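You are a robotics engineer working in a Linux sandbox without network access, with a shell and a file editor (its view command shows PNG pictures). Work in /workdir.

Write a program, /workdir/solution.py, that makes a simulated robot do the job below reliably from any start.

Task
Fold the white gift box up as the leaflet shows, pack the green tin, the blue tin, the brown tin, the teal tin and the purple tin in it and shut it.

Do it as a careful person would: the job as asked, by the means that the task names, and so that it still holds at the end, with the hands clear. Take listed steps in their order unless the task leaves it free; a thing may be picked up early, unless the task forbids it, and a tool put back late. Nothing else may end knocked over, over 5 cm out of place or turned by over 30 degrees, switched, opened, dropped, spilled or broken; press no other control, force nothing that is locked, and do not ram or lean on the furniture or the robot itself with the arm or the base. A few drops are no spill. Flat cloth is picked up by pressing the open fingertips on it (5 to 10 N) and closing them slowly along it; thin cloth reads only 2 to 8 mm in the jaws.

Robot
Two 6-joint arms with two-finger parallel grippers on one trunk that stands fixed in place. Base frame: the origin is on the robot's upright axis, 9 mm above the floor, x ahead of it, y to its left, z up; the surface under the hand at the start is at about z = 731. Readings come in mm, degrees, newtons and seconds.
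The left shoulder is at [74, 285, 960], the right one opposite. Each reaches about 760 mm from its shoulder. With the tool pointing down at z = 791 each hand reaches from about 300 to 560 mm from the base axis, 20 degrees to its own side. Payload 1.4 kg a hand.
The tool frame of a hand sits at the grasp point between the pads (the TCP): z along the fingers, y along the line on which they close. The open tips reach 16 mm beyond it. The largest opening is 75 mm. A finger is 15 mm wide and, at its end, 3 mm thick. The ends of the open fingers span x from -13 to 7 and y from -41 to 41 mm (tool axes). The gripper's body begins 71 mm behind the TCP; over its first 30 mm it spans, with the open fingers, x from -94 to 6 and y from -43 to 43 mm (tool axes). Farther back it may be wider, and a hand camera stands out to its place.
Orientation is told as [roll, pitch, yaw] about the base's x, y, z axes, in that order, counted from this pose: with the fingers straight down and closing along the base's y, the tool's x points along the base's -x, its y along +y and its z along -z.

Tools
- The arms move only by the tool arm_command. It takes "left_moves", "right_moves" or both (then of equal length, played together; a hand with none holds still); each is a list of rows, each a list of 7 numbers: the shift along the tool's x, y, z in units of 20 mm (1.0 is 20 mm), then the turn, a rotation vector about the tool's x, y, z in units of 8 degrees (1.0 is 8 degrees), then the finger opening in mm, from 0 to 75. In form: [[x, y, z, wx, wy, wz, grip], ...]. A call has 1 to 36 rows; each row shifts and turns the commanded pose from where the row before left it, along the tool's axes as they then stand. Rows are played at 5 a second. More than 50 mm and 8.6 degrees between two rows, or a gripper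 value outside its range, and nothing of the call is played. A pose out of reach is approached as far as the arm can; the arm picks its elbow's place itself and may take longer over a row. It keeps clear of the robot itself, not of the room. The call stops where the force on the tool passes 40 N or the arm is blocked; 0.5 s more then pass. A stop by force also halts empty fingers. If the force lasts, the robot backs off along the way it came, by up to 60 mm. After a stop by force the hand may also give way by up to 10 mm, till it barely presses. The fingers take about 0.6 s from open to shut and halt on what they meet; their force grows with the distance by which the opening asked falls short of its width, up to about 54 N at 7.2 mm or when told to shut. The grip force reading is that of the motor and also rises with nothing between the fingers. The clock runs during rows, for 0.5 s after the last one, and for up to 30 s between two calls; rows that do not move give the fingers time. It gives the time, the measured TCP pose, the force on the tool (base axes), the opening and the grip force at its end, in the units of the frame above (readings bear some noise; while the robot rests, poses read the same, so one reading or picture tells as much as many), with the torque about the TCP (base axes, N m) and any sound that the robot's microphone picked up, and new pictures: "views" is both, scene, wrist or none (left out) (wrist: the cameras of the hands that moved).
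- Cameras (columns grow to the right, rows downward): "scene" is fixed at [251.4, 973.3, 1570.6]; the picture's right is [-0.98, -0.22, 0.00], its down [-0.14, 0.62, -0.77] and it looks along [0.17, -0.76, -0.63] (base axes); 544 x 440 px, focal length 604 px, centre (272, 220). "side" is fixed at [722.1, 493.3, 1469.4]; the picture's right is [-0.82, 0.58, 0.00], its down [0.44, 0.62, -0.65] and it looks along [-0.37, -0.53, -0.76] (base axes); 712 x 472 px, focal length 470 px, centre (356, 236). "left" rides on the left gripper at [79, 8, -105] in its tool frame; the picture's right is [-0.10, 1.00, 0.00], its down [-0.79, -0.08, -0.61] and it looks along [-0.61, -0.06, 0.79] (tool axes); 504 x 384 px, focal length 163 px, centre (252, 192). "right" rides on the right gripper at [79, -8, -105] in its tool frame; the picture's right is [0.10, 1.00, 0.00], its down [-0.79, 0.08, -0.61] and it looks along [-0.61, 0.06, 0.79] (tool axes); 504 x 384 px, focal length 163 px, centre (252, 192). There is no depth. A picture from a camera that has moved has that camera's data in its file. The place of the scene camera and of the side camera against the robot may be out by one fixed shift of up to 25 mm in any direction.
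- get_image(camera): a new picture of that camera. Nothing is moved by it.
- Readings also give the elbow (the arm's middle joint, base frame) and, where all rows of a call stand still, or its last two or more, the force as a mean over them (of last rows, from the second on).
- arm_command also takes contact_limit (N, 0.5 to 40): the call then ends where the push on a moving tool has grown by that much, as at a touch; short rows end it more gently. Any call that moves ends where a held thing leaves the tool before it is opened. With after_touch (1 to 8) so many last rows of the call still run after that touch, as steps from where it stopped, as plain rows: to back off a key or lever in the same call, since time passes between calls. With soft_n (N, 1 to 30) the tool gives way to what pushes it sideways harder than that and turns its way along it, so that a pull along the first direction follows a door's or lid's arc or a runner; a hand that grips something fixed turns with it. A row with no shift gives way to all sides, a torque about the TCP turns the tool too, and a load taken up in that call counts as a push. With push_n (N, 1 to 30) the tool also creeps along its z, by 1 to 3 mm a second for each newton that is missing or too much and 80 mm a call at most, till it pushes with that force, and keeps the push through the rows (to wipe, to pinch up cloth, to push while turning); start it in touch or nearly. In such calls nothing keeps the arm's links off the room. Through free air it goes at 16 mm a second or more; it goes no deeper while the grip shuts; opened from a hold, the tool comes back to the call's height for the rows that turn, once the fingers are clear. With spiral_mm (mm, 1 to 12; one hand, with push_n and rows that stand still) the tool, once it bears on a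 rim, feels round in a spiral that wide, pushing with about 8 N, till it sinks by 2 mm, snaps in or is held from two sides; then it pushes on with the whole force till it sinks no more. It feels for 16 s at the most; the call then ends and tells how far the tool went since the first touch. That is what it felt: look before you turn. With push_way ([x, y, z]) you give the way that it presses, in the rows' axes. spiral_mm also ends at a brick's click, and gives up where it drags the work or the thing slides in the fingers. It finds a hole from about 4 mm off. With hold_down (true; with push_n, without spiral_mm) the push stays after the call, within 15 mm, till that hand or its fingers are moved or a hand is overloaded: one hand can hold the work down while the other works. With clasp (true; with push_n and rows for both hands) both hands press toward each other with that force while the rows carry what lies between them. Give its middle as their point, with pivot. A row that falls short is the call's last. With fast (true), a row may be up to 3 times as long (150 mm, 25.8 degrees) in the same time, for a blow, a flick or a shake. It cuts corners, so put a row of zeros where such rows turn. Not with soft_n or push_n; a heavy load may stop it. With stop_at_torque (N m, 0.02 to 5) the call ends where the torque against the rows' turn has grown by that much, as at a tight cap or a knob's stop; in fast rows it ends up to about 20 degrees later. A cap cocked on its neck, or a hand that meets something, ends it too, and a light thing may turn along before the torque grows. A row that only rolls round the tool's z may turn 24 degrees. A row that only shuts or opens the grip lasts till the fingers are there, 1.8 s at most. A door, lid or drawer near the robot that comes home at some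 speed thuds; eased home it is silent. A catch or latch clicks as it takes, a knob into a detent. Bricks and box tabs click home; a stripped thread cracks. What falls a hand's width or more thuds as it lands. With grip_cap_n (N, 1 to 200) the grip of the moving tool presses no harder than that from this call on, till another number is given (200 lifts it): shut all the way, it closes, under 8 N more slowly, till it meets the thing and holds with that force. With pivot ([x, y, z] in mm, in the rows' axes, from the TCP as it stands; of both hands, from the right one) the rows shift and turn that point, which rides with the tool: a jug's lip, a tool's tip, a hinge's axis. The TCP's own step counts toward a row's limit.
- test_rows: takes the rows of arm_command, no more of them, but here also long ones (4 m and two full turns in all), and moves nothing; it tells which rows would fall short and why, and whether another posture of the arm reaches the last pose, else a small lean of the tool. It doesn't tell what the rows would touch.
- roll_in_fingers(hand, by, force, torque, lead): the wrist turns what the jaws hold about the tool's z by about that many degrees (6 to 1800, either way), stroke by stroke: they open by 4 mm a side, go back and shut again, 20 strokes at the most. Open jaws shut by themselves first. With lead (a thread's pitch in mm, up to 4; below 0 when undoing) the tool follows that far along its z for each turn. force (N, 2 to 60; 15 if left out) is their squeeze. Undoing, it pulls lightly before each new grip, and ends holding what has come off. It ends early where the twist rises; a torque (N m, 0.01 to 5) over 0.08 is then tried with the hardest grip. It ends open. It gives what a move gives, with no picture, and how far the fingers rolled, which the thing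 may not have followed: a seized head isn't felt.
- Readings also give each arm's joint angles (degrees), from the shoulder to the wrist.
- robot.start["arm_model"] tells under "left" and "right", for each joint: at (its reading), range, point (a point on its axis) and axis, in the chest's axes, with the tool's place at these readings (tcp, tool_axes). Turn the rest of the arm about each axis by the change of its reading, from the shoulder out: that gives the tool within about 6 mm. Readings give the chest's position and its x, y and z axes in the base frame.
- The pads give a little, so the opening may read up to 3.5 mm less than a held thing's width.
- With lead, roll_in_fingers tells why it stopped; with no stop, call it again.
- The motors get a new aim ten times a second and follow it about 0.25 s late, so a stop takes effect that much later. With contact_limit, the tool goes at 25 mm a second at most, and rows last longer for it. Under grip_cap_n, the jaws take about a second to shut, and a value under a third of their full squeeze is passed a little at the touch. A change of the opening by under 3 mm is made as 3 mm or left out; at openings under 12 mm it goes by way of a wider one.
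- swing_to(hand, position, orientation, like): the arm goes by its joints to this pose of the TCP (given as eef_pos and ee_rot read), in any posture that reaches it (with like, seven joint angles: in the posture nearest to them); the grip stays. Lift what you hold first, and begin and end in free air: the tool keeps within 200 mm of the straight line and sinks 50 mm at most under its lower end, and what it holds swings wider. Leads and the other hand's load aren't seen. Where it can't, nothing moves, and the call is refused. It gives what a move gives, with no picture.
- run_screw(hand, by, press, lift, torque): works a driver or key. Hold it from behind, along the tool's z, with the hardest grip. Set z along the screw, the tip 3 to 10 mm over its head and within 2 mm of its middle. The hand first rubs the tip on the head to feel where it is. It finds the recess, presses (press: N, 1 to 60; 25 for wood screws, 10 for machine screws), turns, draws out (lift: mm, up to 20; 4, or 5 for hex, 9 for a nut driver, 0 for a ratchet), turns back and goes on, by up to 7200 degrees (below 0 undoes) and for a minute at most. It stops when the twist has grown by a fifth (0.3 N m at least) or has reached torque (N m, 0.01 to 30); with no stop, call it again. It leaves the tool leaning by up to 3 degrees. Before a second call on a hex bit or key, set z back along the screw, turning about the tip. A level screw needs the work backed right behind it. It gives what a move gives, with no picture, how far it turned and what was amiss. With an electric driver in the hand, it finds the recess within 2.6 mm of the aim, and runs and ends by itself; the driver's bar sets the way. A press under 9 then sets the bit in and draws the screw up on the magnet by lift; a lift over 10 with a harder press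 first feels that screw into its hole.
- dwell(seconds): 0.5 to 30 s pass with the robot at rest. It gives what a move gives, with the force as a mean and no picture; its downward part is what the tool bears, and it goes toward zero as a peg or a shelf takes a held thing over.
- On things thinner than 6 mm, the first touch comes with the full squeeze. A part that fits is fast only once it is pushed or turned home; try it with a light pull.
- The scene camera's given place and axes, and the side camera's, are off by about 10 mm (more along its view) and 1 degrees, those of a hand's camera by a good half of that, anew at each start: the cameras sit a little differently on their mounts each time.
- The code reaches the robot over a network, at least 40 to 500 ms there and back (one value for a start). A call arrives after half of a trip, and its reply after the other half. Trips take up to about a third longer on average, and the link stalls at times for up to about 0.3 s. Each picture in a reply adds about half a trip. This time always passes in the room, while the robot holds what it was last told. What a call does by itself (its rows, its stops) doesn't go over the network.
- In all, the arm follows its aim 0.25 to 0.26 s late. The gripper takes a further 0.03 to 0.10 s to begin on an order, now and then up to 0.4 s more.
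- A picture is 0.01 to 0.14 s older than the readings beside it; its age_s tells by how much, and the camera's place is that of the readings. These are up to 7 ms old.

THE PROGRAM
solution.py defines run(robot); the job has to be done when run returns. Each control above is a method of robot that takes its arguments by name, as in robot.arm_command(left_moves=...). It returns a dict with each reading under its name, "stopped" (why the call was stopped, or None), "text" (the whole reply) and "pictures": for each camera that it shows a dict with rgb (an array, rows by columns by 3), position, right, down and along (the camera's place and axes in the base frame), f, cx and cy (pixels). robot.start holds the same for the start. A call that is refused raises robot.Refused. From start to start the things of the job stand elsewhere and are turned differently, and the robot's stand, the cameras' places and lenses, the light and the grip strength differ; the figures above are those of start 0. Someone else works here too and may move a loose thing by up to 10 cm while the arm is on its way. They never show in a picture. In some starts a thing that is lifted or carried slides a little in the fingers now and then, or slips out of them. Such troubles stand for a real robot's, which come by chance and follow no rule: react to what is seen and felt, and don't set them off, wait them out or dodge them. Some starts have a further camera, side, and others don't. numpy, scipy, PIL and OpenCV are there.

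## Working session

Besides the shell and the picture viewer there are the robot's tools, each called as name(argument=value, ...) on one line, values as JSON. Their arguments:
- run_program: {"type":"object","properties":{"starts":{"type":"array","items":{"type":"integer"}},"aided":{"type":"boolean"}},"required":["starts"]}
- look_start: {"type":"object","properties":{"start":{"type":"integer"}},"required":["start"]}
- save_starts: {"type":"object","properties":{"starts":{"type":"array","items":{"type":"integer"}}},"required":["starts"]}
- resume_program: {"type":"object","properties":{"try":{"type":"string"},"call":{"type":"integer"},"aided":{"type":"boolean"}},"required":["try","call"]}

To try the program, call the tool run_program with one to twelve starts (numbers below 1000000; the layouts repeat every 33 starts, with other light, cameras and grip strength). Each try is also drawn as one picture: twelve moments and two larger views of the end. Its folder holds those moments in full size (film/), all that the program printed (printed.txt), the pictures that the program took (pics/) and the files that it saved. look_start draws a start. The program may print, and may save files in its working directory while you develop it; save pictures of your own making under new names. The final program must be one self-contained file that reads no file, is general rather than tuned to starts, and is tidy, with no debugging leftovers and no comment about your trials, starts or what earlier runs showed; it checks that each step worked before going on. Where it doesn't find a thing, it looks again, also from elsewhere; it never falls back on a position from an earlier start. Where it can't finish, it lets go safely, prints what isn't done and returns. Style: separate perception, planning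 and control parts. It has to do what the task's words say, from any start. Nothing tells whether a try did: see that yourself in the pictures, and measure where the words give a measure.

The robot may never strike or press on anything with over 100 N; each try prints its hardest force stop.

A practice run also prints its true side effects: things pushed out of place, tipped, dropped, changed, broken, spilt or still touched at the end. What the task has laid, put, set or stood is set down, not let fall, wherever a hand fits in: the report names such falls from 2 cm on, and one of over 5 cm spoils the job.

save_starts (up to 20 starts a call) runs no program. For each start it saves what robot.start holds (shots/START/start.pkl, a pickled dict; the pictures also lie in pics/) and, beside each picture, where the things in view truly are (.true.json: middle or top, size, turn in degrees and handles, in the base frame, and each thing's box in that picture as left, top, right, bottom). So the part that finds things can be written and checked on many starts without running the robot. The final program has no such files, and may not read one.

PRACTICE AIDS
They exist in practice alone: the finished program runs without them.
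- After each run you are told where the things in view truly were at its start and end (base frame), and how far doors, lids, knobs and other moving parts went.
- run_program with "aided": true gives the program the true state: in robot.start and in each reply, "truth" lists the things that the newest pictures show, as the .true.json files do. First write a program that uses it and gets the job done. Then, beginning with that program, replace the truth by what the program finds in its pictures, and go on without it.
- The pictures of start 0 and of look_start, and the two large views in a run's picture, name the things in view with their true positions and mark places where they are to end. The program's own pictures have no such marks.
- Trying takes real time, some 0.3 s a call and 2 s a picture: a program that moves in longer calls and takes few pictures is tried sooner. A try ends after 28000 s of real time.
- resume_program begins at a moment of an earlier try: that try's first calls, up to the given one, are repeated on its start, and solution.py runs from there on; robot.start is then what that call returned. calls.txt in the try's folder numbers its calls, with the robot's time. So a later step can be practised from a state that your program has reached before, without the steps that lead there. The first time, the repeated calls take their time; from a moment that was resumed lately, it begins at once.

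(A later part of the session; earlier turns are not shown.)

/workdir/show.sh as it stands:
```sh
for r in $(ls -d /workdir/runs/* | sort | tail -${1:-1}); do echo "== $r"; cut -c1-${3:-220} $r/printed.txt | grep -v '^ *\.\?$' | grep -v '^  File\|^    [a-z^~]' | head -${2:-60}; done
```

```bash
cd /workdir && ./show.sh 1 60 220; cat exp/e23.py
```

```text
== /workdir/runs/053_start5
   plan left fpr [-0 32 32] at [0 186 228] cost 0.43 reach=8 box=19 other arm=21
   plan right fpr [90 35 -25] at [-45 -40 3] cost 2.62 box=1 trunk=7
213 hold | r aim[-45 -38 4] at[-49 -35 5] F[-1 -1 30] g0.0/43 [380 53 739 -2 0] 
217 up | l aim[4 291 176] at[5 283 175] F[2 2 -6] g70.3/1 [380 53 739 -2 0] lid=34 flap=2
219 down | l aim[4 373 106] at[1 371 107] F[1 0 -5] g70.0/0 [380 53 739 -2 0] lid=10
   meas back=0>0.5 lid=8>8.8 sc 55 q 0.93 t 0.1
225 over | l aim[17 278 148] at[17 276 150] F[2 -1 -3] g30.4/1 [380 53 739 -2 0] lid=33
227 shut | l aim[17 278 149] at[17 275 150] F[3 -1 -3] g2.0/56 [380 53 739 -2 0] flap=-0
   !! 228 ['stopped in row 9 (right hand): the arm was blocked; the commanded pose is now the measured']
tion.py", line 1032, in play raise Trouble(self.reply["stopped"] or "a pose was out of reach") <run_path>.Trouble: stopped in row 9 (right hand): the arm was blocked; the commanded pose is now the measured one 
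RESUME=('045_start5','front')
def exp(d):
    back(d)
    move_tray(d,340,20,-90);d.lidm(HANDS,43,20);d.save('turned')
    for n,g in (('wing+',125),('wing-',125)): twist_panel(d,n,g);d.E.expect_angle(n,74,2)
    d.save('wings')
    pack(d,sorted(d.spy.tins)[:4]);d.see('end','left');d.save('packed')
```

```bash
cd /workdir && cat src/a_geom.py src/b_arm.py src/c_box.py
```

```text
import re
from types import SimpleNamespace

import cv2
import numpy as np
from scipy.spatial.transform import Rotation

HANDS = ("left", "right")
EX, EY, EZ = np.eye(3)


# ---------------------------------------------------------------------------
# Geometry
# ---------------------------------------------------------------------------

def vec(*values):
    return np.array(values, float)


def unit(v):
    v = np.asarray(v, float)
    return v / np.maximum(np.linalg.norm(v, axis=-1, keepdims=True), 1e-12)


def turn(axis, degrees):
    """Rotation matrix about an axis."""
    return Rotation.from_rotvec(unit(axis) * np.radians(degrees)).as_matrix()


def pose(rotation=None, position=(0, 0, 0)):
    result = np.eye(4)
    if rotation is not None:
        result[:3, :3] = rotation
    result[:3, 3] = position
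    return result


def twist(values):
    """Pose from a shift (mm) and a rotation vector (degrees)."""
    return pose(Rotation.from_rotvec(np.radians(values[3:])).as_matrix(), values[:3])


def inverse(frame):
    return pose(frame[:3, :3].T, -frame[:3, :3].T @ frame[:3, 3])


def apply(frame, points):
    return np.asarray(points, float) @ frame[:3, :3].T + frame[:3, 3]


def about(point, axis, degrees):
    """Rigid motion that turns about an axis through a point."""
    rotation = turn(axis, degrees)
    return pose(rotation, np.asarray(point, float) - rotation @ point)


def rotation_between(a, b):
    """Rotation vector (degrees, in a's axes) from pose a to pose b."""
    return np.degrees(Rotation.from_matrix(a[:3, :3].T @ b[:3, :3]).as_rotvec())


def blend(a, b, share):
    rotation = a[:3, :3] @ Rotation.from_rotvec(np.radians(rotation_between(a, b)) * share).as_matrix()
    return pose(rotation, a[:3, 3] + share * (b[:3, 3] - a[:3, 3]))


def heading(degrees):
    return vec(np.cos(np.radians(degrees)), np.sin(np.radians(degrees)), 0)


def azimuth(v):
    return float(np.degrees(np.arctan2(v[1], v[0])))


def wrap(degrees):
    return (degrees + 180) % 360 - 180


def attitude(facing, pitch=0.0, roll=0.0):
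    """Tool axes: fingers down and camera looking toward `facing`, then the
    fingers swung forward by `pitch` and to the hand's left by `roll`."""
    return turn(EZ, facing) @ turn(EX, roll) @ turn(EY, -pitch) @ np.diag([-1.0, 1, -1])


def tool_at(point, rotation, spot=(0, 0, 16)):
    """Tool pose that puts a spot of the hand (tool axes) on a point."""
    return pose(rotation, np.asarray(point, float) - rotation @ np.asarray(spot, float))


def steps_between(a, b, millimetres, degrees):
    """How many steps of at most that size lead from one pose to the other."""
    return int(max(1, np.ceil(np.linalg.norm(b[:3, 3] - a[:3, 3]) / millimetres),
                   np.ceil(np.linalg.norm(rotation_between(a, b)) / degrees)))


# ---------------------------------------------------------------------------
# Robot model
# ---------------------------------------------------------------------------

FINGER_END = 17.7
OPEN = 75.0


def finger_spot(side, gap, x=0.0, z=FINGER_END):
    """A point on the pad of the finger on the tool's +y (1) or -y (-1) side."""
    return vec(x, side * gap / 2, z)


class ArmModel:
    """Closed-form kinematics and a hull of spheres for one arm."""

    JOINTS = [0, 1, 3, 4, 5, 6]
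    STIFFNESS = np.radians([80, 80, 80, 10, 10, 10])
    FLEX = vec(0.18, 0.035, 0.06, 0.35, 0.45, 0.4)
    FRICTION = vec(0.15, 0.36, 0.24, 0.22, 0.2, 0.16)
    FINGER_HULL = np.array([
        (1, 1, 10, 5), (0, 2, 1, 7), (-1, 3, -12, 8), (-15, 3, -12, 7), (-1, 6, -27, 9),
        (-16, 6, -27, 9), (-30, 5, -27, 8), (-3, 9, -44, 12), (-24, 9, -44, 12), (-46, 8, -44, 11),
        (-4, 11, -60, 14), (-30, 11, -60, 14), (-55, 11, -58, 13), (-76, 10, -58, 18)], float)
    BODY_HULL = np.array(
        [(x, y, -76, 19) for x in (-12, -45, -78) for y in (-30, 0, 30)]
        + [(-44, 0, z, 32) for z in (-100, -125, -150, -175)] + [(-82, 0, -98, 18)], float)

    def __init__(self, name, start):
        model = start["arm_model"][name]
        at = np.array(model["at"])[self.JOINTS]
        points = np.array(model["point"])[self.JOINTS] + start["chest position"]
        axes = np.array(model["axis"])[self.JOINTS]
        tool = pose(Rotation.from_matrix(np.array(model["tool_axes"]).T).as_matrix(),
                    np.add(model["tcp"], start["chest position"]))
        self.limits = np.array(model["range"])[self.JOINTS]
        self.mirror = np.sign(axes[0, 2])
        self.base = vec(*points[0, :2], points[1, 2])
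        out = heading(self.mirror * at[0])
        forearm = points[3] - points[2]
        wrist = points[5] + axes[5] * ((points[4] - points[5]) @ axes[5])
        self.shoulder = (points[1] - self.base) @ out
        self.upper = np.linalg.norm(points[2] - points[1])
        self.fore = np.linalg.norm(forearm)
        self.crank = at[1] + at[2] - np.degrees(np.arctan2(forearm @ out, forearm[2]))
        self.link = np.linalg.norm(wrist - points[3])
        self.wrist = apply(inverse(tool), wrist)
        self.camera = inverse(tool_reading(start, name)) @ camera_pose(start["pictures"][name])

    @staticmethod
    def _pitched(out, degrees):
        a = np.radians(degrees)[..., None]
        return np.sin(a) * out + np.cos(a) * EZ

    def _plane(self, q1):
        a = np.radians(self.mirror * q1)
        return (np.stack([np.cos(a), np.sin(a), 0 * a], -1), np.stack([-np.sin(a), np.cos(a), 0 * a], -1))

    def chain(self, q):
        """Tool pose, and a point on and the direction of each joint's axis."""
        q = np.asarray(q, float)
        out, across = self._plane(q[..., 0])
        pitch = q[..., 1:4].sum(-1)
        shoulder = self.base + self.shoulder * out
        elbow = shoulder + self.upper * self._pitched(out, q[..., 1])
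        knuckle = elbow + self.fore * self._pitched(out, q[..., 1] + q[..., 2] - self.crank)
        along, back = self._pitched(out, pitch), self._pitched(out, pitch + 90)
        wrist = knuckle + self.link * along
        swing = np.radians(self.mirror * (q[..., 4] - 90))[..., None]
        spin = np.radians(self.mirror * q[..., 5])[..., None]
        z = np.cos(swing) * along - np.sin(swing) * across
        x = np.cos(spin) * back + np.sin(spin) * np.cross(z, back)
        tool = np.zeros(q.shape[:-1] + (4, 4))
        tool[..., :3, :3] = np.stack([x, np.cross(z, x), z], -1)
        tool[..., :3, 3] = wrist - tool[..., :3, :3] @ self.wrist
        tool[..., 3, 3] = 1
        points = np.stack([self.base + 0 * out, shoulder, elbow, knuckle, wrist, wrist], -2)
        axes = np.stack([self.mirror * EZ + 0 * out, across, across, across, self.mirror * back, self.mirror * z], -2)
        return tool, points, axes

    def solve(self, tool):
        """Joint angles for tool poses, and how far (mm or degrees) they stay within reach."""
        wrist = tool[..., :3, 3] + tool[..., :3, :3] @ self.wrist - self.base
        q1 = self.mirror * np.degrees(np.arctan2(wrist[..., 1], wrist[..., 0]))
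        out, across = self._plane(q1)
        x, z = tool[..., :3, 0], tool[..., :3, 2]
        q5 = 90 - self.mirror * np.degrees(np.arcsin(np.clip((z * across).sum(-1), -1, 1)))
        pitch = np.degrees(np.arctan2((z * out).sum(-1), z[..., 2])) % 360
        back = self._pitched(out, pitch + 90)
        q6 = self.mirror * np.degrees(np.arctan2((x * np.cross(z, back)).sum(-1), (x * back).sum(-1)))
        knuckle = wrist - self.link * self._pitched(out, pitch) - self.shoulder * out
        span = np.linalg.norm(knuckle, axis=-1)
        bend = np.arccos(np.clip((span ** 2 - self.upper ** 2 - self.fore ** 2) / (2 * self.upper * self.fore), -1, 1))
        q2 = np.degrees(np.arctan2((knuckle * out).sum(-1), knuckle[..., 2])
                        - np.arctan2(self.fore * np.sin(bend), self.upper + self.fore * np.cos(bend)))
        q3 = np.degrees(bend) + self.crank
        q = np.stack([q1, q2, q3, pitch - q2 - q3, q5, q6], -1)
        margin = np.minimum(q - self.limits[:, 0], self.limits[:, 1] - q).min(-1)
        return q, np.minimum(margin, self.upper + self.fore - span)

    def levers(self, q):
        """Joint torques (N m) for each newton and each N m that the fingertips exert."""
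        tool, points, axes = self.chain(q)
        tips = tool[..., None, :3, 3] + FINGER_END * tool[..., None, :3, 2]
        return np.cross(axes, tips - points) / 1000, axes

    def give(self, q, force, torque):
        """How far (degrees) the joints give way when the fingertips exert a force and a torque."""
        per_force, per_torque = self.levers(q)
        return (per_force @ force + per_torque @ torque) * (1 / self.STIFFNESS + self.FLEX)

    def weight_torques(self, q):
        tool, points, axes = self.chain(q)
        _, shoulder, elbow, knuckle, wrist, _ = np.moveaxis(points, -2, 0)
        masses = [(2, 1.4, (shoulder + elbow) / 2), (3, 1.0, (elbow + knuckle) / 2),
                  (4, 0.5, wrist - 45 * axes[..., 4, :]), (5, 1.0, tool[..., :3, :] @ (-42, 0, -115, 1))]
        return sum(np.cross(centre[..., None, :] - points, axes)[..., 2] * mass * 0.00981 * (np.arange(6) < joints)
                   for joints, mass, centre in masses)

    def hand_hull(self, gap):
        """Spheres (x, y, z, radius) in tool axes: fingers, body and camera."""
        finger = self.FINGER_HULL + (0, gap / 2, 0, 0)
        lens = self.camera[:3, 3] - 12 * self.camera[:3, 2]
        rod = [(x, lens[1] / 2, lens[2], 9) for x in np.arange(-5, lens[0] - 15, 17)]
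        return np.vstack([finger, finger * (1, -1, 1, 1), self.BODY_HULL, rod, [(*lens, 19)]])

    def hull(self, tool, gap):
        """Centres and radii of spheres around the hand (first) and the arm."""
        hand = self.hand_hull(gap)
        _, points, axes = self.chain(self.solve(tool)[0])
        shoulder, elbow, knuckle, wrist = (points[..., i, :] for i in (1, 2, 3, 4))
        ahead = unit(knuckle - elbow)
        lift = np.cross(ahead, axes[..., 1, :])
        motor = -self.mirror * axes[..., 4, :]
        arm = [(wrist + 66 * motor, 41), ((wrist + knuckle) / 2 + 25 * motor, 38),
               (knuckle, 54), (elbow, 55), (elbow + 40 * lift + 31 * ahead, 82)]
        arm += [(knuckle + t * (elbow + 58 * lift - knuckle), max(34, 19 + 45 * t)) for t in np.arange(1, 6) / 6]
        arm += [(shoulder + t * (elbow - shoulder), 44) for t in (0.2, 0.4, 0.6, 0.8)]
        centres = np.einsum("...ij,kj->...ki", tool[..., :3, :3], hand[:, :3]) + tool[..., None, :3, 3]
        return (np.concatenate([centres, np.stack([c for c, _ in arm], -2)], -2),
                np.r_[hand[:, 3], [r for _, r in arm]])


def tool_reading(reply, name):
    rotation = Rotation.from_euler("xyz", reply[name + "_ee_rot"], degrees=True).as_matrix()
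    return pose(rotation @ np.diag([-1.0, 1, -1]), reply[name + "_eef_pos"])


def camera_pose(picture):
    axes = np.column_stack([picture["right"], picture["down"], picture["along"]])
    return pose(Rotation.from_matrix(axes).as_matrix(), picture["position"])


# ---------------------------------------------------------------------------
# Box model.  Box axes: origin on the bench under the middle of the floor,
# y from the front wall toward the lid, z up.
# ---------------------------------------------------------------------------

CARD = 3.0
HALF_WIDTH, HALF_DEPTH, WALL = 91.5, 96.5, 43.0
EAR_HINGE, LID_HINGE, FLAP_HINGE, WING_HINGE = 93.3, 139.5, 322.7, 87.7


class Panel:
    """A stiff piece of the blank. Its outline runs anticlockwise as it lies flat;
    the last edge (last corner to first) is the crease that joins it to its parent."""

    def __init__(self, parent, outline, free_edges):
        self.parent = parent
        self.outline = np.array([(x, y, CARD / 2) for x, y in outline])
        self.free_edges = free_edges
        self.hinge = (self.outline[0] + self.outline[-1]) / 2
        self.axis = unit(self.outline[0] - self.outline[-1])

    def mirrored(self, parent):
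        last = len(self.outline) - 2
        return Panel(parent, [(-x, y) for x, y, _ in self.outline[::-1]], [last - i for i in self.free_edges])


def both_halves(half):
    return half + [(-x, y) for x, y in half[::-1]]


def cut_blank():
    side = Panel("floor", [(91.5, -93.3), (135, -93.3), (135, 93.3), (91.5, 93.3)], [1])
    front_ear = Panel("side+", [(95.2, -93.3), (95.2, -149.3), (123, -149.3), (133.4, -129.5), (133.4, -93.3)], [0, 1, 2, 3])
    back_ear = Panel("side+", [(133.4, 93.3), (133.4, 124), (123.3, 144), (95.2, 144), (95.2, 93.3)], [0, 1, 2, 3])
    wing = Panel("lid", [(87.7, 145), (102, 152.5), (113, 165), (123.3, 184), (123.3, 304), (87.7, 319)], [0, 1, 2, 3, 4])
    return {
        "floor": Panel(None, both_halves([(91.5, -96.5), (91.5, 96.5)]), []),
        "side+": side, "side-": side.mirrored("floor"),
        "front ear+": front_ear, "front ear-": front_ear.mirrored("side-"),
        "back ear+": back_ear, "back ear-": back_ear.mirrored("side-"),
        "front": Panel("floor", both_halves([(-93.3, -96.5), (-93.3, -139.5)]), [0, 2]),
        "rim": Panel("front", both_halves([(-89.5, -139.5), (-89.5, -146.3)]), [0, 2]),
        "inner": Panel("rim", both_halves([(-89.5, -146.3), (-87.3, -187), (-68, -187), (-66, -190.3), (-35, -190.3),
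                                           (-33, -187)]), [0, 1, 3, 5, 7, 9, 10]),
        "back": Panel("floor", both_halves([(91.5, 96.5), (91.5, 139.5)]), [0, 2]),
        "lid": Panel("back", both_halves([(87.7, 139.5), (87.7, 322.7)]), []),
        "wing+": wing, "wing-": wing.mirrored("lid"),
        "flap": Panel("lid", both_halves([(83, 322.7), (71, 358)]), [0, 1, 2]),
    }


PANELS = cut_blank()
CREASES = [name for name in PANELS if name != "floor"]
SLOTS = [(-69, -32, -92.2, -87.8), (32, 69, -92.2, -87.8)]


def panel_frames(angles):
    """Where each panel of the flat blank has gone, given the crease angles."""
    frames = {"floor": np.eye(4)}
    for name in CREASES:
        panel = PANELS[name]
        frames[name] = frames[panel.parent] @ about(panel.hinge, panel.axis, angles.get(name, 0.0))
    return frames
```

```bash
cd /workdir && cat src/e_plan.py src/f_ctl.py
```

```text
# ---------------------------------------------------------------------------
# Planning
# ---------------------------------------------------------------------------

class Trouble(Exception):
    """A step can't be carried out."""


class Aim:
    """Where a tool truly is to be, its opening, and the force (N) and torque (N m) that its fingertips exert."""

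    def __init__(self, tool, gap, force=(0, 0, 0), torque=(0, 0, 0), shut=False):
        self.tool, self.gap, self.force, self.torque, self.shut = tool, gap, vec(*force), vec(*torque), shut

    def opening(self):
        return 0.0 if self.shut else np.clip(self.gap, 0, OPEN)

    def toward(self, other, share):
        return Aim(blend(self.tool, other.tool, share), self.gap + share * (other.gap - self.gap),
                   self.force + share * (other.force - self.force), self.torque + share * (other.torque - self.torque),
                   other.shut)

    def placed(self, frame):
        return Aim(frame @ self.tool, self.gap, frame[:3, :3] @ self.force, frame[:3, :3] @ self.torque, self.shut)


class Mark:
    """One moment of a stroke, in box axes: a spot of the hand lies on a point, the hand is swung
    from the attitude that the planner picks for the stroke, and some creases have new angles."""

    SHUT_TIPS = np.array([(x, side * y, z) for side in (1, -1)
                          for x, y, z in ((5.7, 2, FINGER_END), (-8, 2, FINGER_END), (6.5, 4.5, 0), (-20, 4.5, 0))])

    def __init__(self, point, spot, gap, force=(0, 0, 0), swing=None, angles=None, torque=(0, 0, 0), shut=False,
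                 against=None, carry=None):
        self.point, self.spot, self.gap, self.force, self.torque = vec(*point), vec(*spot), gap, force, torque
        self.swing = np.eye(3) if swing is None else swing
        self.carry = np.eye(4) if carry is None else carry
        self.angles, self.shut, self.against = angles or {}, shut, against

    def tools(self, attitudes):
        tools = np.zeros(attitudes.shape[:-2] + (4, 4))
        tools[..., :3, :3] = self.swing @ attitudes
        tools[..., :3, 3] = self.point - tools[..., :3, :3] @ self.spot
        tools[..., 3, 3] = 1
        if self.against is not None:
            bulge = (self.against @ tools[..., :3, :3] @ (self.SHUT_TIPS - self.spot).T).max(-1)
            tools[..., :3, 3] -= bulge[..., None] * self.against
        return self.carry @ tools

    def aim(self, attitude):
        return Aim(self.tools(attitude), self.gap, self.force, self.torque, self.shut)


class Option:
    """One way to make a stroke: its marks, the attitudes to choose from (with what each costs),
    and the panels that the fingers may come close to."""

    def __init__(self, hand, marks, attitudes, touching, cost=0.0, **details):
        self.hand, self.marks, self.touching, self.details = hand, marks, touching, details
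        self.attitudes, self.costs = attitudes[0], attitudes[1] + cost


def attitudes(facings, pitches, rolls, cost=lambda facing, pitch, roll: 0.0):
    grid = [(facing, pitch, roll) for facing in facings for pitch in pitches for roll in rolls]
    turns = Rotation.from_euler("ZXY", [(facing, roll, -pitch) for facing, pitch, roll in grid], degrees=True)
    return turns.as_matrix() @ np.diag([-1.0, 1, -1]), np.array([cost(*angles) for angles in grid])


def block_distance(points, low, high):
    return np.linalg.norm(np.maximum(0, np.maximum(low - points, points - high)), axis=-1)


def sphere_gaps(centres, radii, others):
    """Least gap between each set of spheres and the other spheres (x, y, z, radius)."""
    if not len(others):
        return np.full(centres.shape[:-2], 1e3)
    squares = (centres ** 2).sum(-1)[..., None] - 2 * centres @ others[:, :3].T + (others[:, :3] ** 2).sum(1)
    return (np.sqrt(np.maximum(squares, 0)) - radii[:, None] - others[:, 3]).min((-1, -2))


class Planner:
    """Picks hand attitudes and ways that stay in reach and clear of the robot, the room and the box."""

    TRUNK = [(vec(-160, -450, 800), vec(160, 450, 850)), (vec(-80, -25, 0), vec(-15, 25, 1500)),
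             (vec(10, 250, 850), vec(110, 350, 1000)), (vec(10, -350, 850), vec(110, -250, 1000))]
    ARMS_APART = 12
    TRAVEL_ROOM = {"reach": 0, "box": 26, "bench": 26, "trunk": 6, "things": 22, "screen": 16, "other arm": 10}

    def __init__(self, estimator, clutter, screen):
        self.estimator, self.clutter, self.screen = estimator, clutter, screen
        self.arms, self.box, self.angles = estimator.arms, estimator.box(), estimator.angles()

    def commands(self, hand, tools, mark=None):
        """The poses that have to be commanded, which are what the robot checks against itself."""
        arm, joints = self.arms[hand], self.estimator.readings_for(hand, tools)
        if mark:
            joints = joints + arm.give(joints, self.box[:3, :3] @ mark.force, self.box[:3, :3] @ mark.torque)
        return arm.chain(joints)[0]

    def spheres(self, hand, commands, tools):
        """The room that an arm takes up, where it is commanded to be and where it is."""
        (commanded, actual), radii = self.arms[hand].hull(np.array([commands, tools]), OPEN)
        centres = np.concatenate([commanded, actual], -2)
        return np.concatenate([centres, np.r_[radii, radii - 8][:, None] + 0 * centres[..., :1]], -1)

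    def clearances(self, hand, tools, gap, mark=None, touching=(), others=()):
        """How far (mm) tool poses stay from each kind of hindrance."""
        arm, commands = self.arms[hand], self.commands(hand, tools, mark)
        centres, radii = arm.hull(tools, gap)
        depth = arm.hand_hull(gap)[:, 2]
        count, bulky = len(depth), depth < (-35 if touching else 50)
        frames, to_box = panel_frames({**self.angles, **(mark.angles if mark else {})}), np.full(len(tools), 1e3)
        for name, panel in PANELS.items():
            local = apply(inverse(self.box @ (mark.carry if mark else np.eye(4)) @ frames[name]), centres)
            gaps = block_distance(local, panel.outline.min(0), panel.outline.max(0)) - np.minimum(radii, 42) - CARD / 2
            if name in touching:
                gaps[:, np.flatnonzero(~bulky)] = 1e3
            to_box = np.minimum(to_box, gaps.min(1))
        checked = arm.hull(commands, OPEN)[0]
        own = np.linalg.norm(checked[:, :count, None] - checked[:, None, -4:], axis=-1) - radii[:count, None] - radii[-4:]
        trunk = [(block_distance(checked, *block) - radii)[:, :count + 3].min(1) for block in self.TRUNK]
        return {"reach": arm.solve(np.array([tools, commands]))[1].min(0) - 2, "box": to_box,
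                "bench": (centres[..., 2] - radii)[:, np.flatnonzero(bulky)].min(1) - self.box[2, 3] - 2,
                "trunk": np.min(trunk + [own.min((1, 2))], 0) - 12,
                "things": sphere_gaps(centres[:, :count], radii[:count], self.clutter) - 2,
                "screen": (self.screen(centres) - np.minimum(radii, 42)).min(1) - 5,
                "other arm": sphere_gaps(checked, radii, others) - self.ARMS_APART}

    @staticmethod
    def strain(clearances):
        """A cost that grows as clearances shrink, and steeply where they are used up."""
        scales = {"reach": 6, "box": 4, "bench": 4, "trunk": 10, "things": 6, "screen": 10, "other arm": 14}
        return sum(np.exp(-np.maximum(gap, 0) / scales[kind]) + np.maximum(-gap, 0) for kind, gap in clearances.items())

    def rank(self, options, others=None, keep=40):
        """The best choices of option and attitude, cheapest first."""
        choices = []
        for option in options:
            hand, costs = option.hand, option.costs.astype(float)
            tools = np.array([self.box @ mark.tools(option.attitudes) for mark in option.marks])
            alive = np.flatnonzero(self.arms[hand].solve(tools)[1].min(0) > 2)
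            least = {}
            for mark, at_mark in zip(option.marks, tools):
                if len(alive):
                    here = self.clearances(hand, at_mark[alive], mark.gap, mark, option.touching,
                                           (others or {}).get(hand, ()))
                    fair = np.min(list(here.values()), 0) > -6
                    least = {kind: np.minimum(gap, least.get(kind, gap))[fair] for kind, gap in here.items()}
                    alive = alive[fair]
            if len(alive):
                total = costs[alive] + self.strain(least)
                choices += [SimpleNamespace(hand=hand, attitude=option.attitudes[alive[k]], cost=total[k],
                                            marks=option.marks, tools=tools[:, alive[k]],
                                            least={kind: gap[k] for kind, gap in least.items()}, **option.details)
                            for k in np.argsort(total)[:keep]]
        return sorted(choices, key=lambda choice: choice.cost)

    def best(self, options, others=None):
        choices = self.rank(options, others, keep=1)
        if not choices:
            raise Trouble("no hand can get there")
        return choices[0]

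    def best_pair(self, options, helpers, mismatch=lambda choice, helper: 0.0):
        """The cheapest pair of a stroke and a helping pose of the other hand that keep clear of each other."""
        choices, helping, best = self.rank(options, keep=6), self.rank(helpers), (np.inf, None, None)
        for hand, other in (HANDS, HANDS[::-1]):
            mates = [helper for helper in helping if helper.hand == other][:400]
            if not mates:
                continue
            tools = np.array([mate.tools[-1] for mate in mates])
            hulls = self.spheres(other, self.commands(other, tools, mates[0].marks[-1]), tools)
            for choice in [choice for choice in choices if choice.hand == hand][:40]:
                total = choice.cost + np.array([mate.cost + mismatch(choice, mate) for mate in mates])
                alive, gaps = np.arange(len(mates)), np.full(len(mates), 1e3)
                for tool, mark in zip(choice.tools[::-1], choice.marks[::-1]):
                    alive = alive[(total + self.strain({"other arm": gaps}))[alive] < best[0] - 0.03]
                    spheres = np.column_stack(self.arms[hand].hull(self.commands(hand, tool, mark), OPEN))
                    gaps[alive] = np.minimum(gaps[alive], sphere_gaps(hulls[alive, :, :3], hulls[0, :, 3], spheres)
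                                             - self.ARMS_APART)
                total += self.strain({"other arm": gaps})
                if len(alive) and total[alive].min() < best[0]:
                    index = alive[total[alive].argmin()]
                    choice.least["other arm"], choice.total = gaps[index], total[index]  # DEV
                    best = (total[index], choice, mates[index])
        if best[0] > 14:
            raise Trouble("the two hands can't get there together")
        return best[1:]

    def way(self, hand, start, goal, gap, others):
        """Tool poses along a clear way between two poses, straight in joint space between a few corners."""
        arm, random = self.arms[hand], np.random.default_rng(0)
        first, last = arm.solve(start)[0], arm.solve(goal)[0]

        def rate(corners):
            corners = [first, *corners, last]
            joints = np.vstack([np.linspace(a, b, int(np.abs((b - a) * (1, 1, 1, 0.6, 0.5, 0.3)).max() / 1.5) + 2)[1:]
                                for a, b in zip(corners, corners[1:])])
            tools = arm.chain(joints)[0]
            gone = np.cumsum(np.linalg.norm(np.diff(np.vstack([first, joints]), axis=0), axis=1))
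            share = np.minimum(1, np.minimum(gone, gone[-1] - gone) / 14)
            gaps = self.clearances(hand, tools, gap, others=others)
            nearer_end = (gone > gone[-1] / 2).astype(int)
            short = sum(np.maximum(0, room - (1 - share) * np.maximum(0, room + 2 - ends[kind][nearer_end]) - gaps[kind])
                        for kind, room in self.TRAVEL_ROOM.items())
            return short.max() + 0.1 * short.mean() + gone[-1] / 60, short.max(), corners[1:-1], tools

        def raised(tool, height):
            return np.clip(arm.solve(pose(None, (0, 0, height)) @ tool)[0], *inside)

        ends = self.clearances(hand, np.array([start, goal]), gap, others=others)
        inside = arm.limits[:, 0] + 6, arm.limits[:, 1] - 6
        best = rate([])
        if best[1] > 1:
            top = max(start[2, 3], goal[2, 3])
            best = min([best] + [rate([raised(start, level - start[2, 3]), raised(goal, level - goal[2, 3])])
                                 for level in top + vec(0, 30, 70, 130)], key=lambda rated: rated[0])
        for attempt in range(400):
            if best[1] < 2 + attempt / 50:
                return best[3]
            corners = best[2] or [first + (last - first) * share for share in (0.3, 0.7)]
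            size = random.choice([3, 8, 20]) * vec(1, 1, 1, 1.3, 1.3, 2)
            shared = random.normal(size=6) * size
            best = min(best, rate([np.clip(corner + shared * random.integers(2) + 0.5 * random.normal(size=6) * size,
                                           *inside) for corner in corners]), key=lambda rated: rated[0])
        raise Trouble(f"the {hand} hand has no clear way")

# ---------------------------------------------------------------------------
# Control
# ---------------------------------------------------------------------------

class Rig:
    """Turns aims into rows, making up for the arms' errors, friction and softness."""

    def __init__(self, robot):
        self.robot, self.reply, self.clicks = robot, robot.start, 0
        self.arms = {name: ArmModel(name, robot.start) for name in HANDS}
        self.estimator = Estimator(self.arms)
        self.commanded = {name: tool_reading(self.reply, name) for name in HANDS}
        self.lag = {name: np.zeros(6) for name in HANDS}
        self.trim = {name: np.zeros(6) for name in HANDS}
        self.aim = {name: Aim(self.tool(name), self.gap(name)) for name in HANDS}
        self.wanted = {name: self.joints(name) for name in HANDS}

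    def load(self, name):
        """Torques (N m) that bear on the joints, from how far they trail their commands."""
        read, commanded = self.arms[name].solve(np.array([tool_reading(self.reply, name), self.commanded[name]]))[0]
        return ArmModel.STIFFNESS * (read - commanded)

    def joints(self, name):
        return self.arms[name].solve(tool_reading(self.reply, name))[0] + ArmModel.FLEX * self.load(name)

    def tool(self, name):
        return self.estimator.tool(name, self.joints(name))

    def gap(self, name):
        return self.reply[name + "_finger_gap"]

    def force(self, name):
        """The force on the fingertips that best explains the load on the joints."""
        arm, weights = self.arms[name], 1 / (ArmModel.FRICTION * ArmModel.STIFFNESS)
        rates = arm.levers(self.joints(name))[0]
        return np.linalg.lstsq(rates * weights[:, None], self.load(name) * weights, rcond=None)[0]

    def view(self, camera):
        pictures = self.reply.get("pictures") or {}
        if camera not in pictures:
            pictures = self.robot.get_image(camera=camera)["pictures"]
        return View(camera, pictures[camera], {name: self.joints(name) for name in HANDS},
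                    {name: self.gap(name) for name in HANDS})

    def _command_for(self, name, aim):
        arm, joints = self.arms[name], self.estimator.readings_for(name, aim.tool)
        travel = joints - self.wanted[name]
        self.wanted[name] = joints
        self.lag[name] = np.clip(self.lag[name] + travel / 0.3, -1, 1)
        self.trim[name] *= np.exp(-np.abs(travel).max() / 10)
        return arm.chain(joints + arm.FRICTION * self.lag[name] + self.trim[name]
                         + arm.give(joints, aim.force, aim.torque))[0]

    def _send(self, orders, options):
        """Play orders, each a commanded pose and an opening for each moving hand. Gives those that a stop left over."""
        moves, before = {}, {name: self.joints(name) for name in orders[0]}
        for order in orders:
            for name, (there, gap) in order.items():
                here, self.commanded[name] = self.commanded[name], there
                row = [*apply(inverse(here), there[:3, 3]) / 20, *rotation_between(here, there) / 8, gap]
                moves.setdefault(name + "_moves", []).append([float(value) for value in row])
        self.reply = self.robot.arm_command(**moves, **options)
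        self.clicks += self.reply["text"].count("click")
        for name, joints in before.items():
            self.estimator.arm_moved(name, np.abs(self.joints(name) - joints).max())
        if not self.reply["stopped"] and "out of reach" not in self.reply["text"]:
            return []
        idle = {name: (self.commanded[name], self.aim[name].opening()) for name in HANDS}
        self.commanded = {name: tool_reading(self.reply, name) for name in HANDS}
        row = re.search(r"row (\d+)", self.reply["stopped"] or "")
        return [{**idle, **order} for order in orders[min(int(row[1]) if row else 36, len(orders)) - 1:]]

    @staticmethod
    def _eased(poses, order, millimetres):
        """Orders that lead from these poses to an order in small enough steps."""
        count = max(steps_between(poses[name], goal, millimetres, 8.4) for name, (goal, _) in order.items())
        return [{name: (blend(poses[name], goal, k / count), gap) for name, (goal, gap) in order.items()}
                for k in range(1, count + 1)]

    def play(self, paths, stride=30.0, sweep=7.5, holding=False, **options):
        """Lead each hand through its aims, at most `stride` mm and `sweep` degrees a row. Card that
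        slides between the fingers is reported as a lost load, which only counts when `holding`."""
        orders, poses = [], dict(self.commanded)
        for leg in range(max(map(len, paths.values()))):
            ends = {name: path[min(leg, len(path) - 1)] for name, path in paths.items()}
            count = max(max(steps_between(self.aim[name].tool, end.tool, stride, sweep),
                            int(np.ceil(abs(end.gap - self.aim[name].gap) / max(stride, 4)))) for name, end in ends.items())
            for k in range(1, count + 1):
                aims = {name: self.aim[name].toward(end, k / count) for name, end in ends.items()}
                order = {name: (self._command_for(name, aim), aim.opening()) for name, aim in aims.items()}
                orders += self._eased(poses, order, 48)
                poses.update({name: goal for name, (goal, _) in order.items()})
            self.aim.update(ends)
        stops = 0
        while orders:
            rest, orders = self._send(orders[:36], options), orders[36:]
            if rest:
                stops += 1
                if holding or stops > 6 or "held thing" not in (self.reply["stopped"] or ""):
                    self.aim = {name: Aim(self.tool(name), aim.gap, shut=aim.shut) for name, aim in self.aim.items()}
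                    raise Trouble(self.reply["stopped"] or "a pose was out of reach")
                orders = self._eased(self.commanded, rest[0], 20) + [{**rest[0], **order} for order in rest[1:] + orders]

    def miss(self, name):
        return apply(self.aim[name].tool, (0, 0, FINGER_END)) - apply(self.tool(name), (0, 0, FINGER_END))

    def settle(self, name, tolerance=1.5, tries=3):
        """Take out what friction has left between a free hand and its aim."""
        for _ in range(tries):
            if np.linalg.norm(self.miss(name)) < tolerance:
                return
            self.trim[name] += 0.7 * np.clip(self.wanted[name] - self.joints(name), -2, 2)
            self.play({name: [self.aim[name]]})
```

```bash
cd /workdir && cat exp/lib1.py; cat exp/e24.py
```

```text
import time,pickle
DRY=False;RESUME=None
np.set_printoptions(suppress=True,precision=1,linewidth=200)
TN={'left side':'side-','right side':'side+','left front ear':'front ear-','right front ear':'front ear+','left back ear':'back ear-','right back ear':'back ear+','front wall':'front','wall top':'rim','inner wall':'inner','back wall':'back','lid':'lid','left lid wing':'wing-','right lid wing':'wing+','lid flap':'flap'}
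def f1(v): return '['+' '.join(f'{x:.1f}' for x in v)+']'
def f0(v): return '['+' '.join(f'{x:.0f}' for x in v)+']'
OWN=('back','lid','wing+','wing-','flap')
class Spy:
    def __init__(s,robot):
        s.r=robot;s.start=robot.start;s.Refused=robot.Refused;s.n=0;s.calls=[];s.ang={};s.tins=[t['centre'] for t in robot.start.get('truth',[]) if t['name']=='tin'];s.take(robot.start)
    def take(s,r):
        if DRY and s.n: return
        for t in r.get('truth',[]):
            if t['name']=='white gift box':
                s.B=pose(turn(EZ,t['yaw']),[*t['centre'][:2],t['foot_top_z'][0]]); s.bt=f0([*t['centre'],t['yaw'],t['tilt']])
            elif 'now' in t and t['name'][15:] in TN: s.ang[TN[t['name'][15:]]]=t['now']
    def __getattr__(s,k):
        def f(**kw):
            r=getattr(s.r,k)(**kw);s.n+=1;s.take(r);s.calls.append((k,kw,{a:b for a,b in r.items() if a!='pictures'}))
            extra=[l for l in r['text'].split('\n') if not l.startswith(('stops so','left_','right_','time_s','chest','left joints allow','right joints allow','taken'))]
            if extra: print('   !!',s.n,[e.replace('hand out of reach, approached as far as the arm can','')[:90] for e in extra if 'so far' not in e])
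            return r
        return f
class Dev:
    def __init__(s,robot):
        s.spy=Spy(robot)
        ck=RESUME and pickle.load(open('/workdir/runs/%s/%s.ck'%RESUME,'rb'))
        if ck: s.spy.start=ck['start'];s.spy.n=ck['n'];s.spy.ang=ck['ang'];s.spy.B=ck['B'];s.spy.bt='';s.spy.tins=ck['tins']
        s.rig=Rig(s.spy);s.E=E=s.rig.estimator;B=s.spy.B
        E.reset(E.blocks['place'],[*B[:3,3],azimuth(B[:3,0])],[2,2,2,1])
        s.side={h:0 for h in HANDS};s.views=[];s.shown={};s.B0=B
        if ck:
            s.B0=ck['B0'];E.state,E.covariance=ck['E'];vars(s.rig).update(ck['rig']);s.rig.aim={h:Aim(**a) for h,a in ck['aim'].items()};s.shown=dict(s.spy.ang)
            if DRY: robot.r=s.rig.reply
            return
        if DRY: return
        for k,v in s.spy.ang.items():
            if abs(v)>.5: E.expect_angle(k,v,1.)
        for h in HANDS: E.see_fingers(s.rig.view(h));E.see_box(s.rig.view(h))
    def save(s,name):
        pickle.dump(dict(start=dict(s.spy.start),n=s.spy.n,ang=s.spy.ang,B=s.spy.B,B0=s.B0,tins=s.spy.tins,E=(s.E.state,s.E.covariance),aim={h:vars(a) for h,a in s.rig.aim.items()},rig={k:dict(getattr(s.rig,k)) for k in ('commanded','lag','trim','wanted','reply')}),open(name+'.ck','wb'));print('CKPT',name,s.spy.n)
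    def fake(s,name,th):
        if DRY: s.spy.ang[name]=th;s.E.expect_angle(name,th,1)
    def go(s,tag='',stride=30,sweep=7.5,look=False,cap=None,**paths):
        B=s.E.box()
        for h,p in paths.items():
            m=min(s.rig.arms[h].solve(B@a.tool)[1] for a in (p if isinstance(p,list) else [p]))
            if m<3: print('   MARGIN',h,round(m))
        try: s.rig.play({h:[a.placed(B) for a in (p if isinstance(p,list) else [p])] for h,p in paths.items()},stride,sweep,**({'grip_cap_n':cap} if cap else {}))
        except Trouble as e:
            if 'held thing' not in str(e) and 'force on' not in str(e): raise
        if look: s.look(*paths)
        if tag: s.log(tag,list(paths)[:1])
    def planner(s):
        n=s.B0[:3,:3]@unit(vec(1,0,-.5));o=apply(s.B0,(200,0,0))
        return Planner(s.E,np.array([[*c,29] for c in s.spy.tins]).reshape(-1,4),lambda p:np.hypot(np.maximum((o-p)@n,0),np.maximum(-130-(p-o)@s.B0[:3,1],0)))
    def others(s):
        P=s.planner();return {h:P.spheres(o,s.rig.commanded[o],s.rig.tool(o)) for h,o in (HANDS,HANDS[::-1])}
    def travel(s,h,aim):
        t=s.planner().way(h,s.rig.aim[h].tool,aim.tool,max(aim.gap,s.rig.aim[h].gap),s.others()[h])
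        s.rig.play({h:[Aim(x,aim.gap) for x in t[2::3]]+[aim]})
    def park(s,*hands):
        for h in hands or HANDS: s.travel(h,Aim(tool_at((330,380 if h=="left" else -330,s.E.box()[2,3]+(230 if h=="left" else 190)),attitude(0)),75))
    def to(s,c,mark,tag='',top=75):
        a=mark.aim(c.attitude);a=Aim(pose(None,(0,0,max(0,top-mark.point[2])))@a.tool,a.gap)
        s.travel(c.hand,a.placed(s.E.box()));B=s.E.box();s.look(c.hand)
        if np.linalg.norm(apply(B,mark.point)-apply(s.E.box(),mark.point))>8: s.go(look=True,**{c.hand:a})
        s.do(c,[mark],tag,stride=15)
    def see(s,tag,*hands): snap(s,*s.cams);s.log(tag,hands)
    cams=("side",)
    def measure(s,cams,trials):
        if DRY: return
        vs=[s.rig.view(c) for c in cams];t=time.time();sc=sum(s.E.rate_angles(v,trials) for v in vs);b=trials[sc.argmax()]
        for k,v in b.items(): s.E.expect_angle(k,v,3.)
        for v in vs:
            st=(s.E.state.copy(),s.E.covariance.copy());q=s.E.see_box(v);s.views.append((s.spy.n,{k:x for k,x in vars(v).items() if k not in('grey','slopes')},dict(s.spy.ang),st,(s.E.state.copy(),s.E.covariance.copy())))
        print('   meas',' '.join(f'{k}={v:.0f}>{s.E.angles()[k]:.1f}' for k,v in b.items()),f'sc {sc.max():.0f} q {q:.2f} t {time.time()-t:.1f}')
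    def lidm(s,cams,b,l,r=18):
        s.fake('back',b);s.fake('lid',l);s.measure(cams,[dict(back=x,lid=g-x) for x in np.arange(max(0,b-2*r),min(96,b+2*r),5) for g in np.arange(b+l-r,b+l+r,1.5)])
    def onem(s,cams,name,a,r=60): s.fake(name,a);s.measure(cams,[{name:x} for x in np.arange(a-r,a+r,3)])
    def wait(s,t): s.rig.reply=s.rig.robot.dwell(seconds=t)
    def do(s,c,marks,tag='',**kw):
        s.side[c.hand]=np.sign(marks[-1].spot[1])
        s.go(tag,**kw,**{c.hand:[m.aim(c.attitude) for m in marks]})
    def look(s,*hands):
        s.E.expect_shift(*((3,1.5,s.spy.B) if np.linalg.norm((s.E.box()-s.spy.B)[:2,3])>4 or abs(rotation_between(s.E.box(),s.spy.B)[2])>2 else (1.5,.7)))
        for k,v in s.spy.ang.items():
            if k not in OWN and (abs(v)>.5 or abs(s.E.angles()[k])>.5): s.E.expect_angle(k,v,1.)
        for h in hands if not DRY else []:
            v=s.rig.view(h);st=(s.E.state.copy(),s.E.covariance.copy());q=s.E.see_box(v);s.views.append((s.spy.n,{k:x for k,x in vars(v).items() if k not in('grey','slopes')},dict(s.spy.ang),st,(s.E.state.copy(),s.E.covariance.copy())))
            if q<.8: print('   quality',h,round(q,2))
    def log(s,tag,hands):
        Bi=inverse(s.E.box());o=f'{s.spy.n} {tag}'
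        for h in hands:
            sp=finger_spot(s.side[h],s.rig.gap(h))
            o+=f' | {h[0]} aim{f0(apply(Bi@s.rig.aim[h].tool,sp))} at{f0(apply(Bi@s.rig.tool(h),sp))} F{f0(Bi[:3,:3]@s.rig.force(h))} g{s.rig.gap(h):.1f}/{s.rig.reply[h+"_grip_force"]:.0f}'
        print(o,s.spy.bt,' '.join(f'{k}={v:.0f}' for k,v in s.spy.ang.items() if abs(v-s.shown.get(k,0))>1.5));s.shown.update({k:v for k,v in s.spy.ang.items() if abs(v-s.shown.get(k,0))>1.5})
def A(p,R,gap,side=0,F=(0,0,0),x=0.,z=16.): return Aim(tool_at(p,R,finger_spot(side,gap,x,z)),gap,F)
def run(robot):
    d=Dev(robot)
    try: exp(d)
    except Exception:
        import traceback; print(' '.join(l.strip() for l in traceback.format_exc().split('\n')[-7:] if '^^' not in l)[-210:])
    pickle.dump((dict(robot.start),d.views),open('views.pkl','wb'))
    pickle.dump((dict(d.spy.start),d.spy.calls),open('calls.pkl','wb'))
    print(' '*3100+'.')
LAY={0:(331,12),1:(359,98),2:(355,39),3:(254,113),4:(376,1),5:(378,47),6:(488,249),7:(283,291),8:(515,-77),9:(447,173),10:(461,123),11:(278,198),12:(357,147),13:(396,85),14:(323,41),15:(464,189),16:(502,-14),17:(397,7),18:(395,252),19:(509,-41),20:(362,14),21:(487,-22),22:(322,139),23:(328,74),24:(386,190),25:(487,22),26:(373,61),27:(392,181),28:(487,117),29:(452,29),30:(332,172),31:(416,241)}
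def layout(d): return min(LAY,key=lambda k:np.linalg.norm(d.spy.B[:2,3]-LAY[k]))
def tell(*cs):
    for c in cs:
        e=Rotation.from_matrix(c.marks[-1].swing@c.attitude@np.diag([-1.,1,-1])).as_euler('ZXY',degrees=True)
        print('   plan',c.hand,'fpr',f0([e[0],-e[2],e[1]]),'at',f0(c.marks[-1].point),f'cost {c.cost:.2f}',' '.join(f'{k}={v:.0f}' for k,v in c.least.items() if v<25))
def holds(points,angles,gap=60,hands=HANDS,touch=('floor',)):
    att=attitudes(range(-120,121,20),(0,15,30),(0,) if gap else (-30,-15,0,15,30),lambda f,p,r:0)
    return [Option(h,[Mark((*p,3),(5,0,FINGER_END),gap,angles=a) for a in angles],att,touch,p=p) for h in hands for p in points]
def hold(d,c,F):
    m=c.marks[-1]
    d.to(c,Mark(m.point+(0,0,20),m.spot,m.gap))
    d.do(c,[Mark(m.point,m.spot,m.gap)]+[Mark(m.point,m.spot,m.gap,(0,0,-F*k)) for k in (.3,.6,1,1)],'hold',stride=5)
def unhold(d,c):
    m=c.marks[-1]
    d.do(c,[Mark(m.point,m.spot,m.gap),Mark(m.point+(0,0,40),m.spot,m.gap)],'free',stride=8,look=True)
def why(P,options,others=None,n=3):
    out=[]
    for o in options:
        tools=np.array([P.box@m.tools(o.attitudes) for m in o.marks])
        G=[P.clearances(o.hand,t,m.gap,m,o.touching,(others or {}).get(o.hand,())) for m,t in zip(o.marks,tools)]
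        L={k:np.min([g[k] for g in G],0) for k in G[0]};c=P.strain(L)+o.costs;i=c.argmin()
        out.append(SimpleNamespace(hand=o.hand,attitude=o.attitudes[i],cost=c[i],marks=o.marks,least={f'{k}@{np.argmin([g[k][i] for g in G])}':v[i] for k,v in L.items()}))
    tell(*sorted(out,key=lambda c:c.cost)[:n])
def snap(d,*cams):
    for cam in cams if not DRY else []: d.rig.view(cam)
RESUME=('052_start5','packed')
def exp(d):
    d.E.expect_angle('back',4,1);d.E.expect_angle('lid',31,1);d.E.expect_angle('flap',82,1);d.E.expect_angle('wing-',74,1);d.E.expect_angle('wing+',70,1)
    pull_by_wing(d,'wing-',spots=dict(xs=(-3,0,3),ys=(-30,-20,-10)));d.save('pulled')
```

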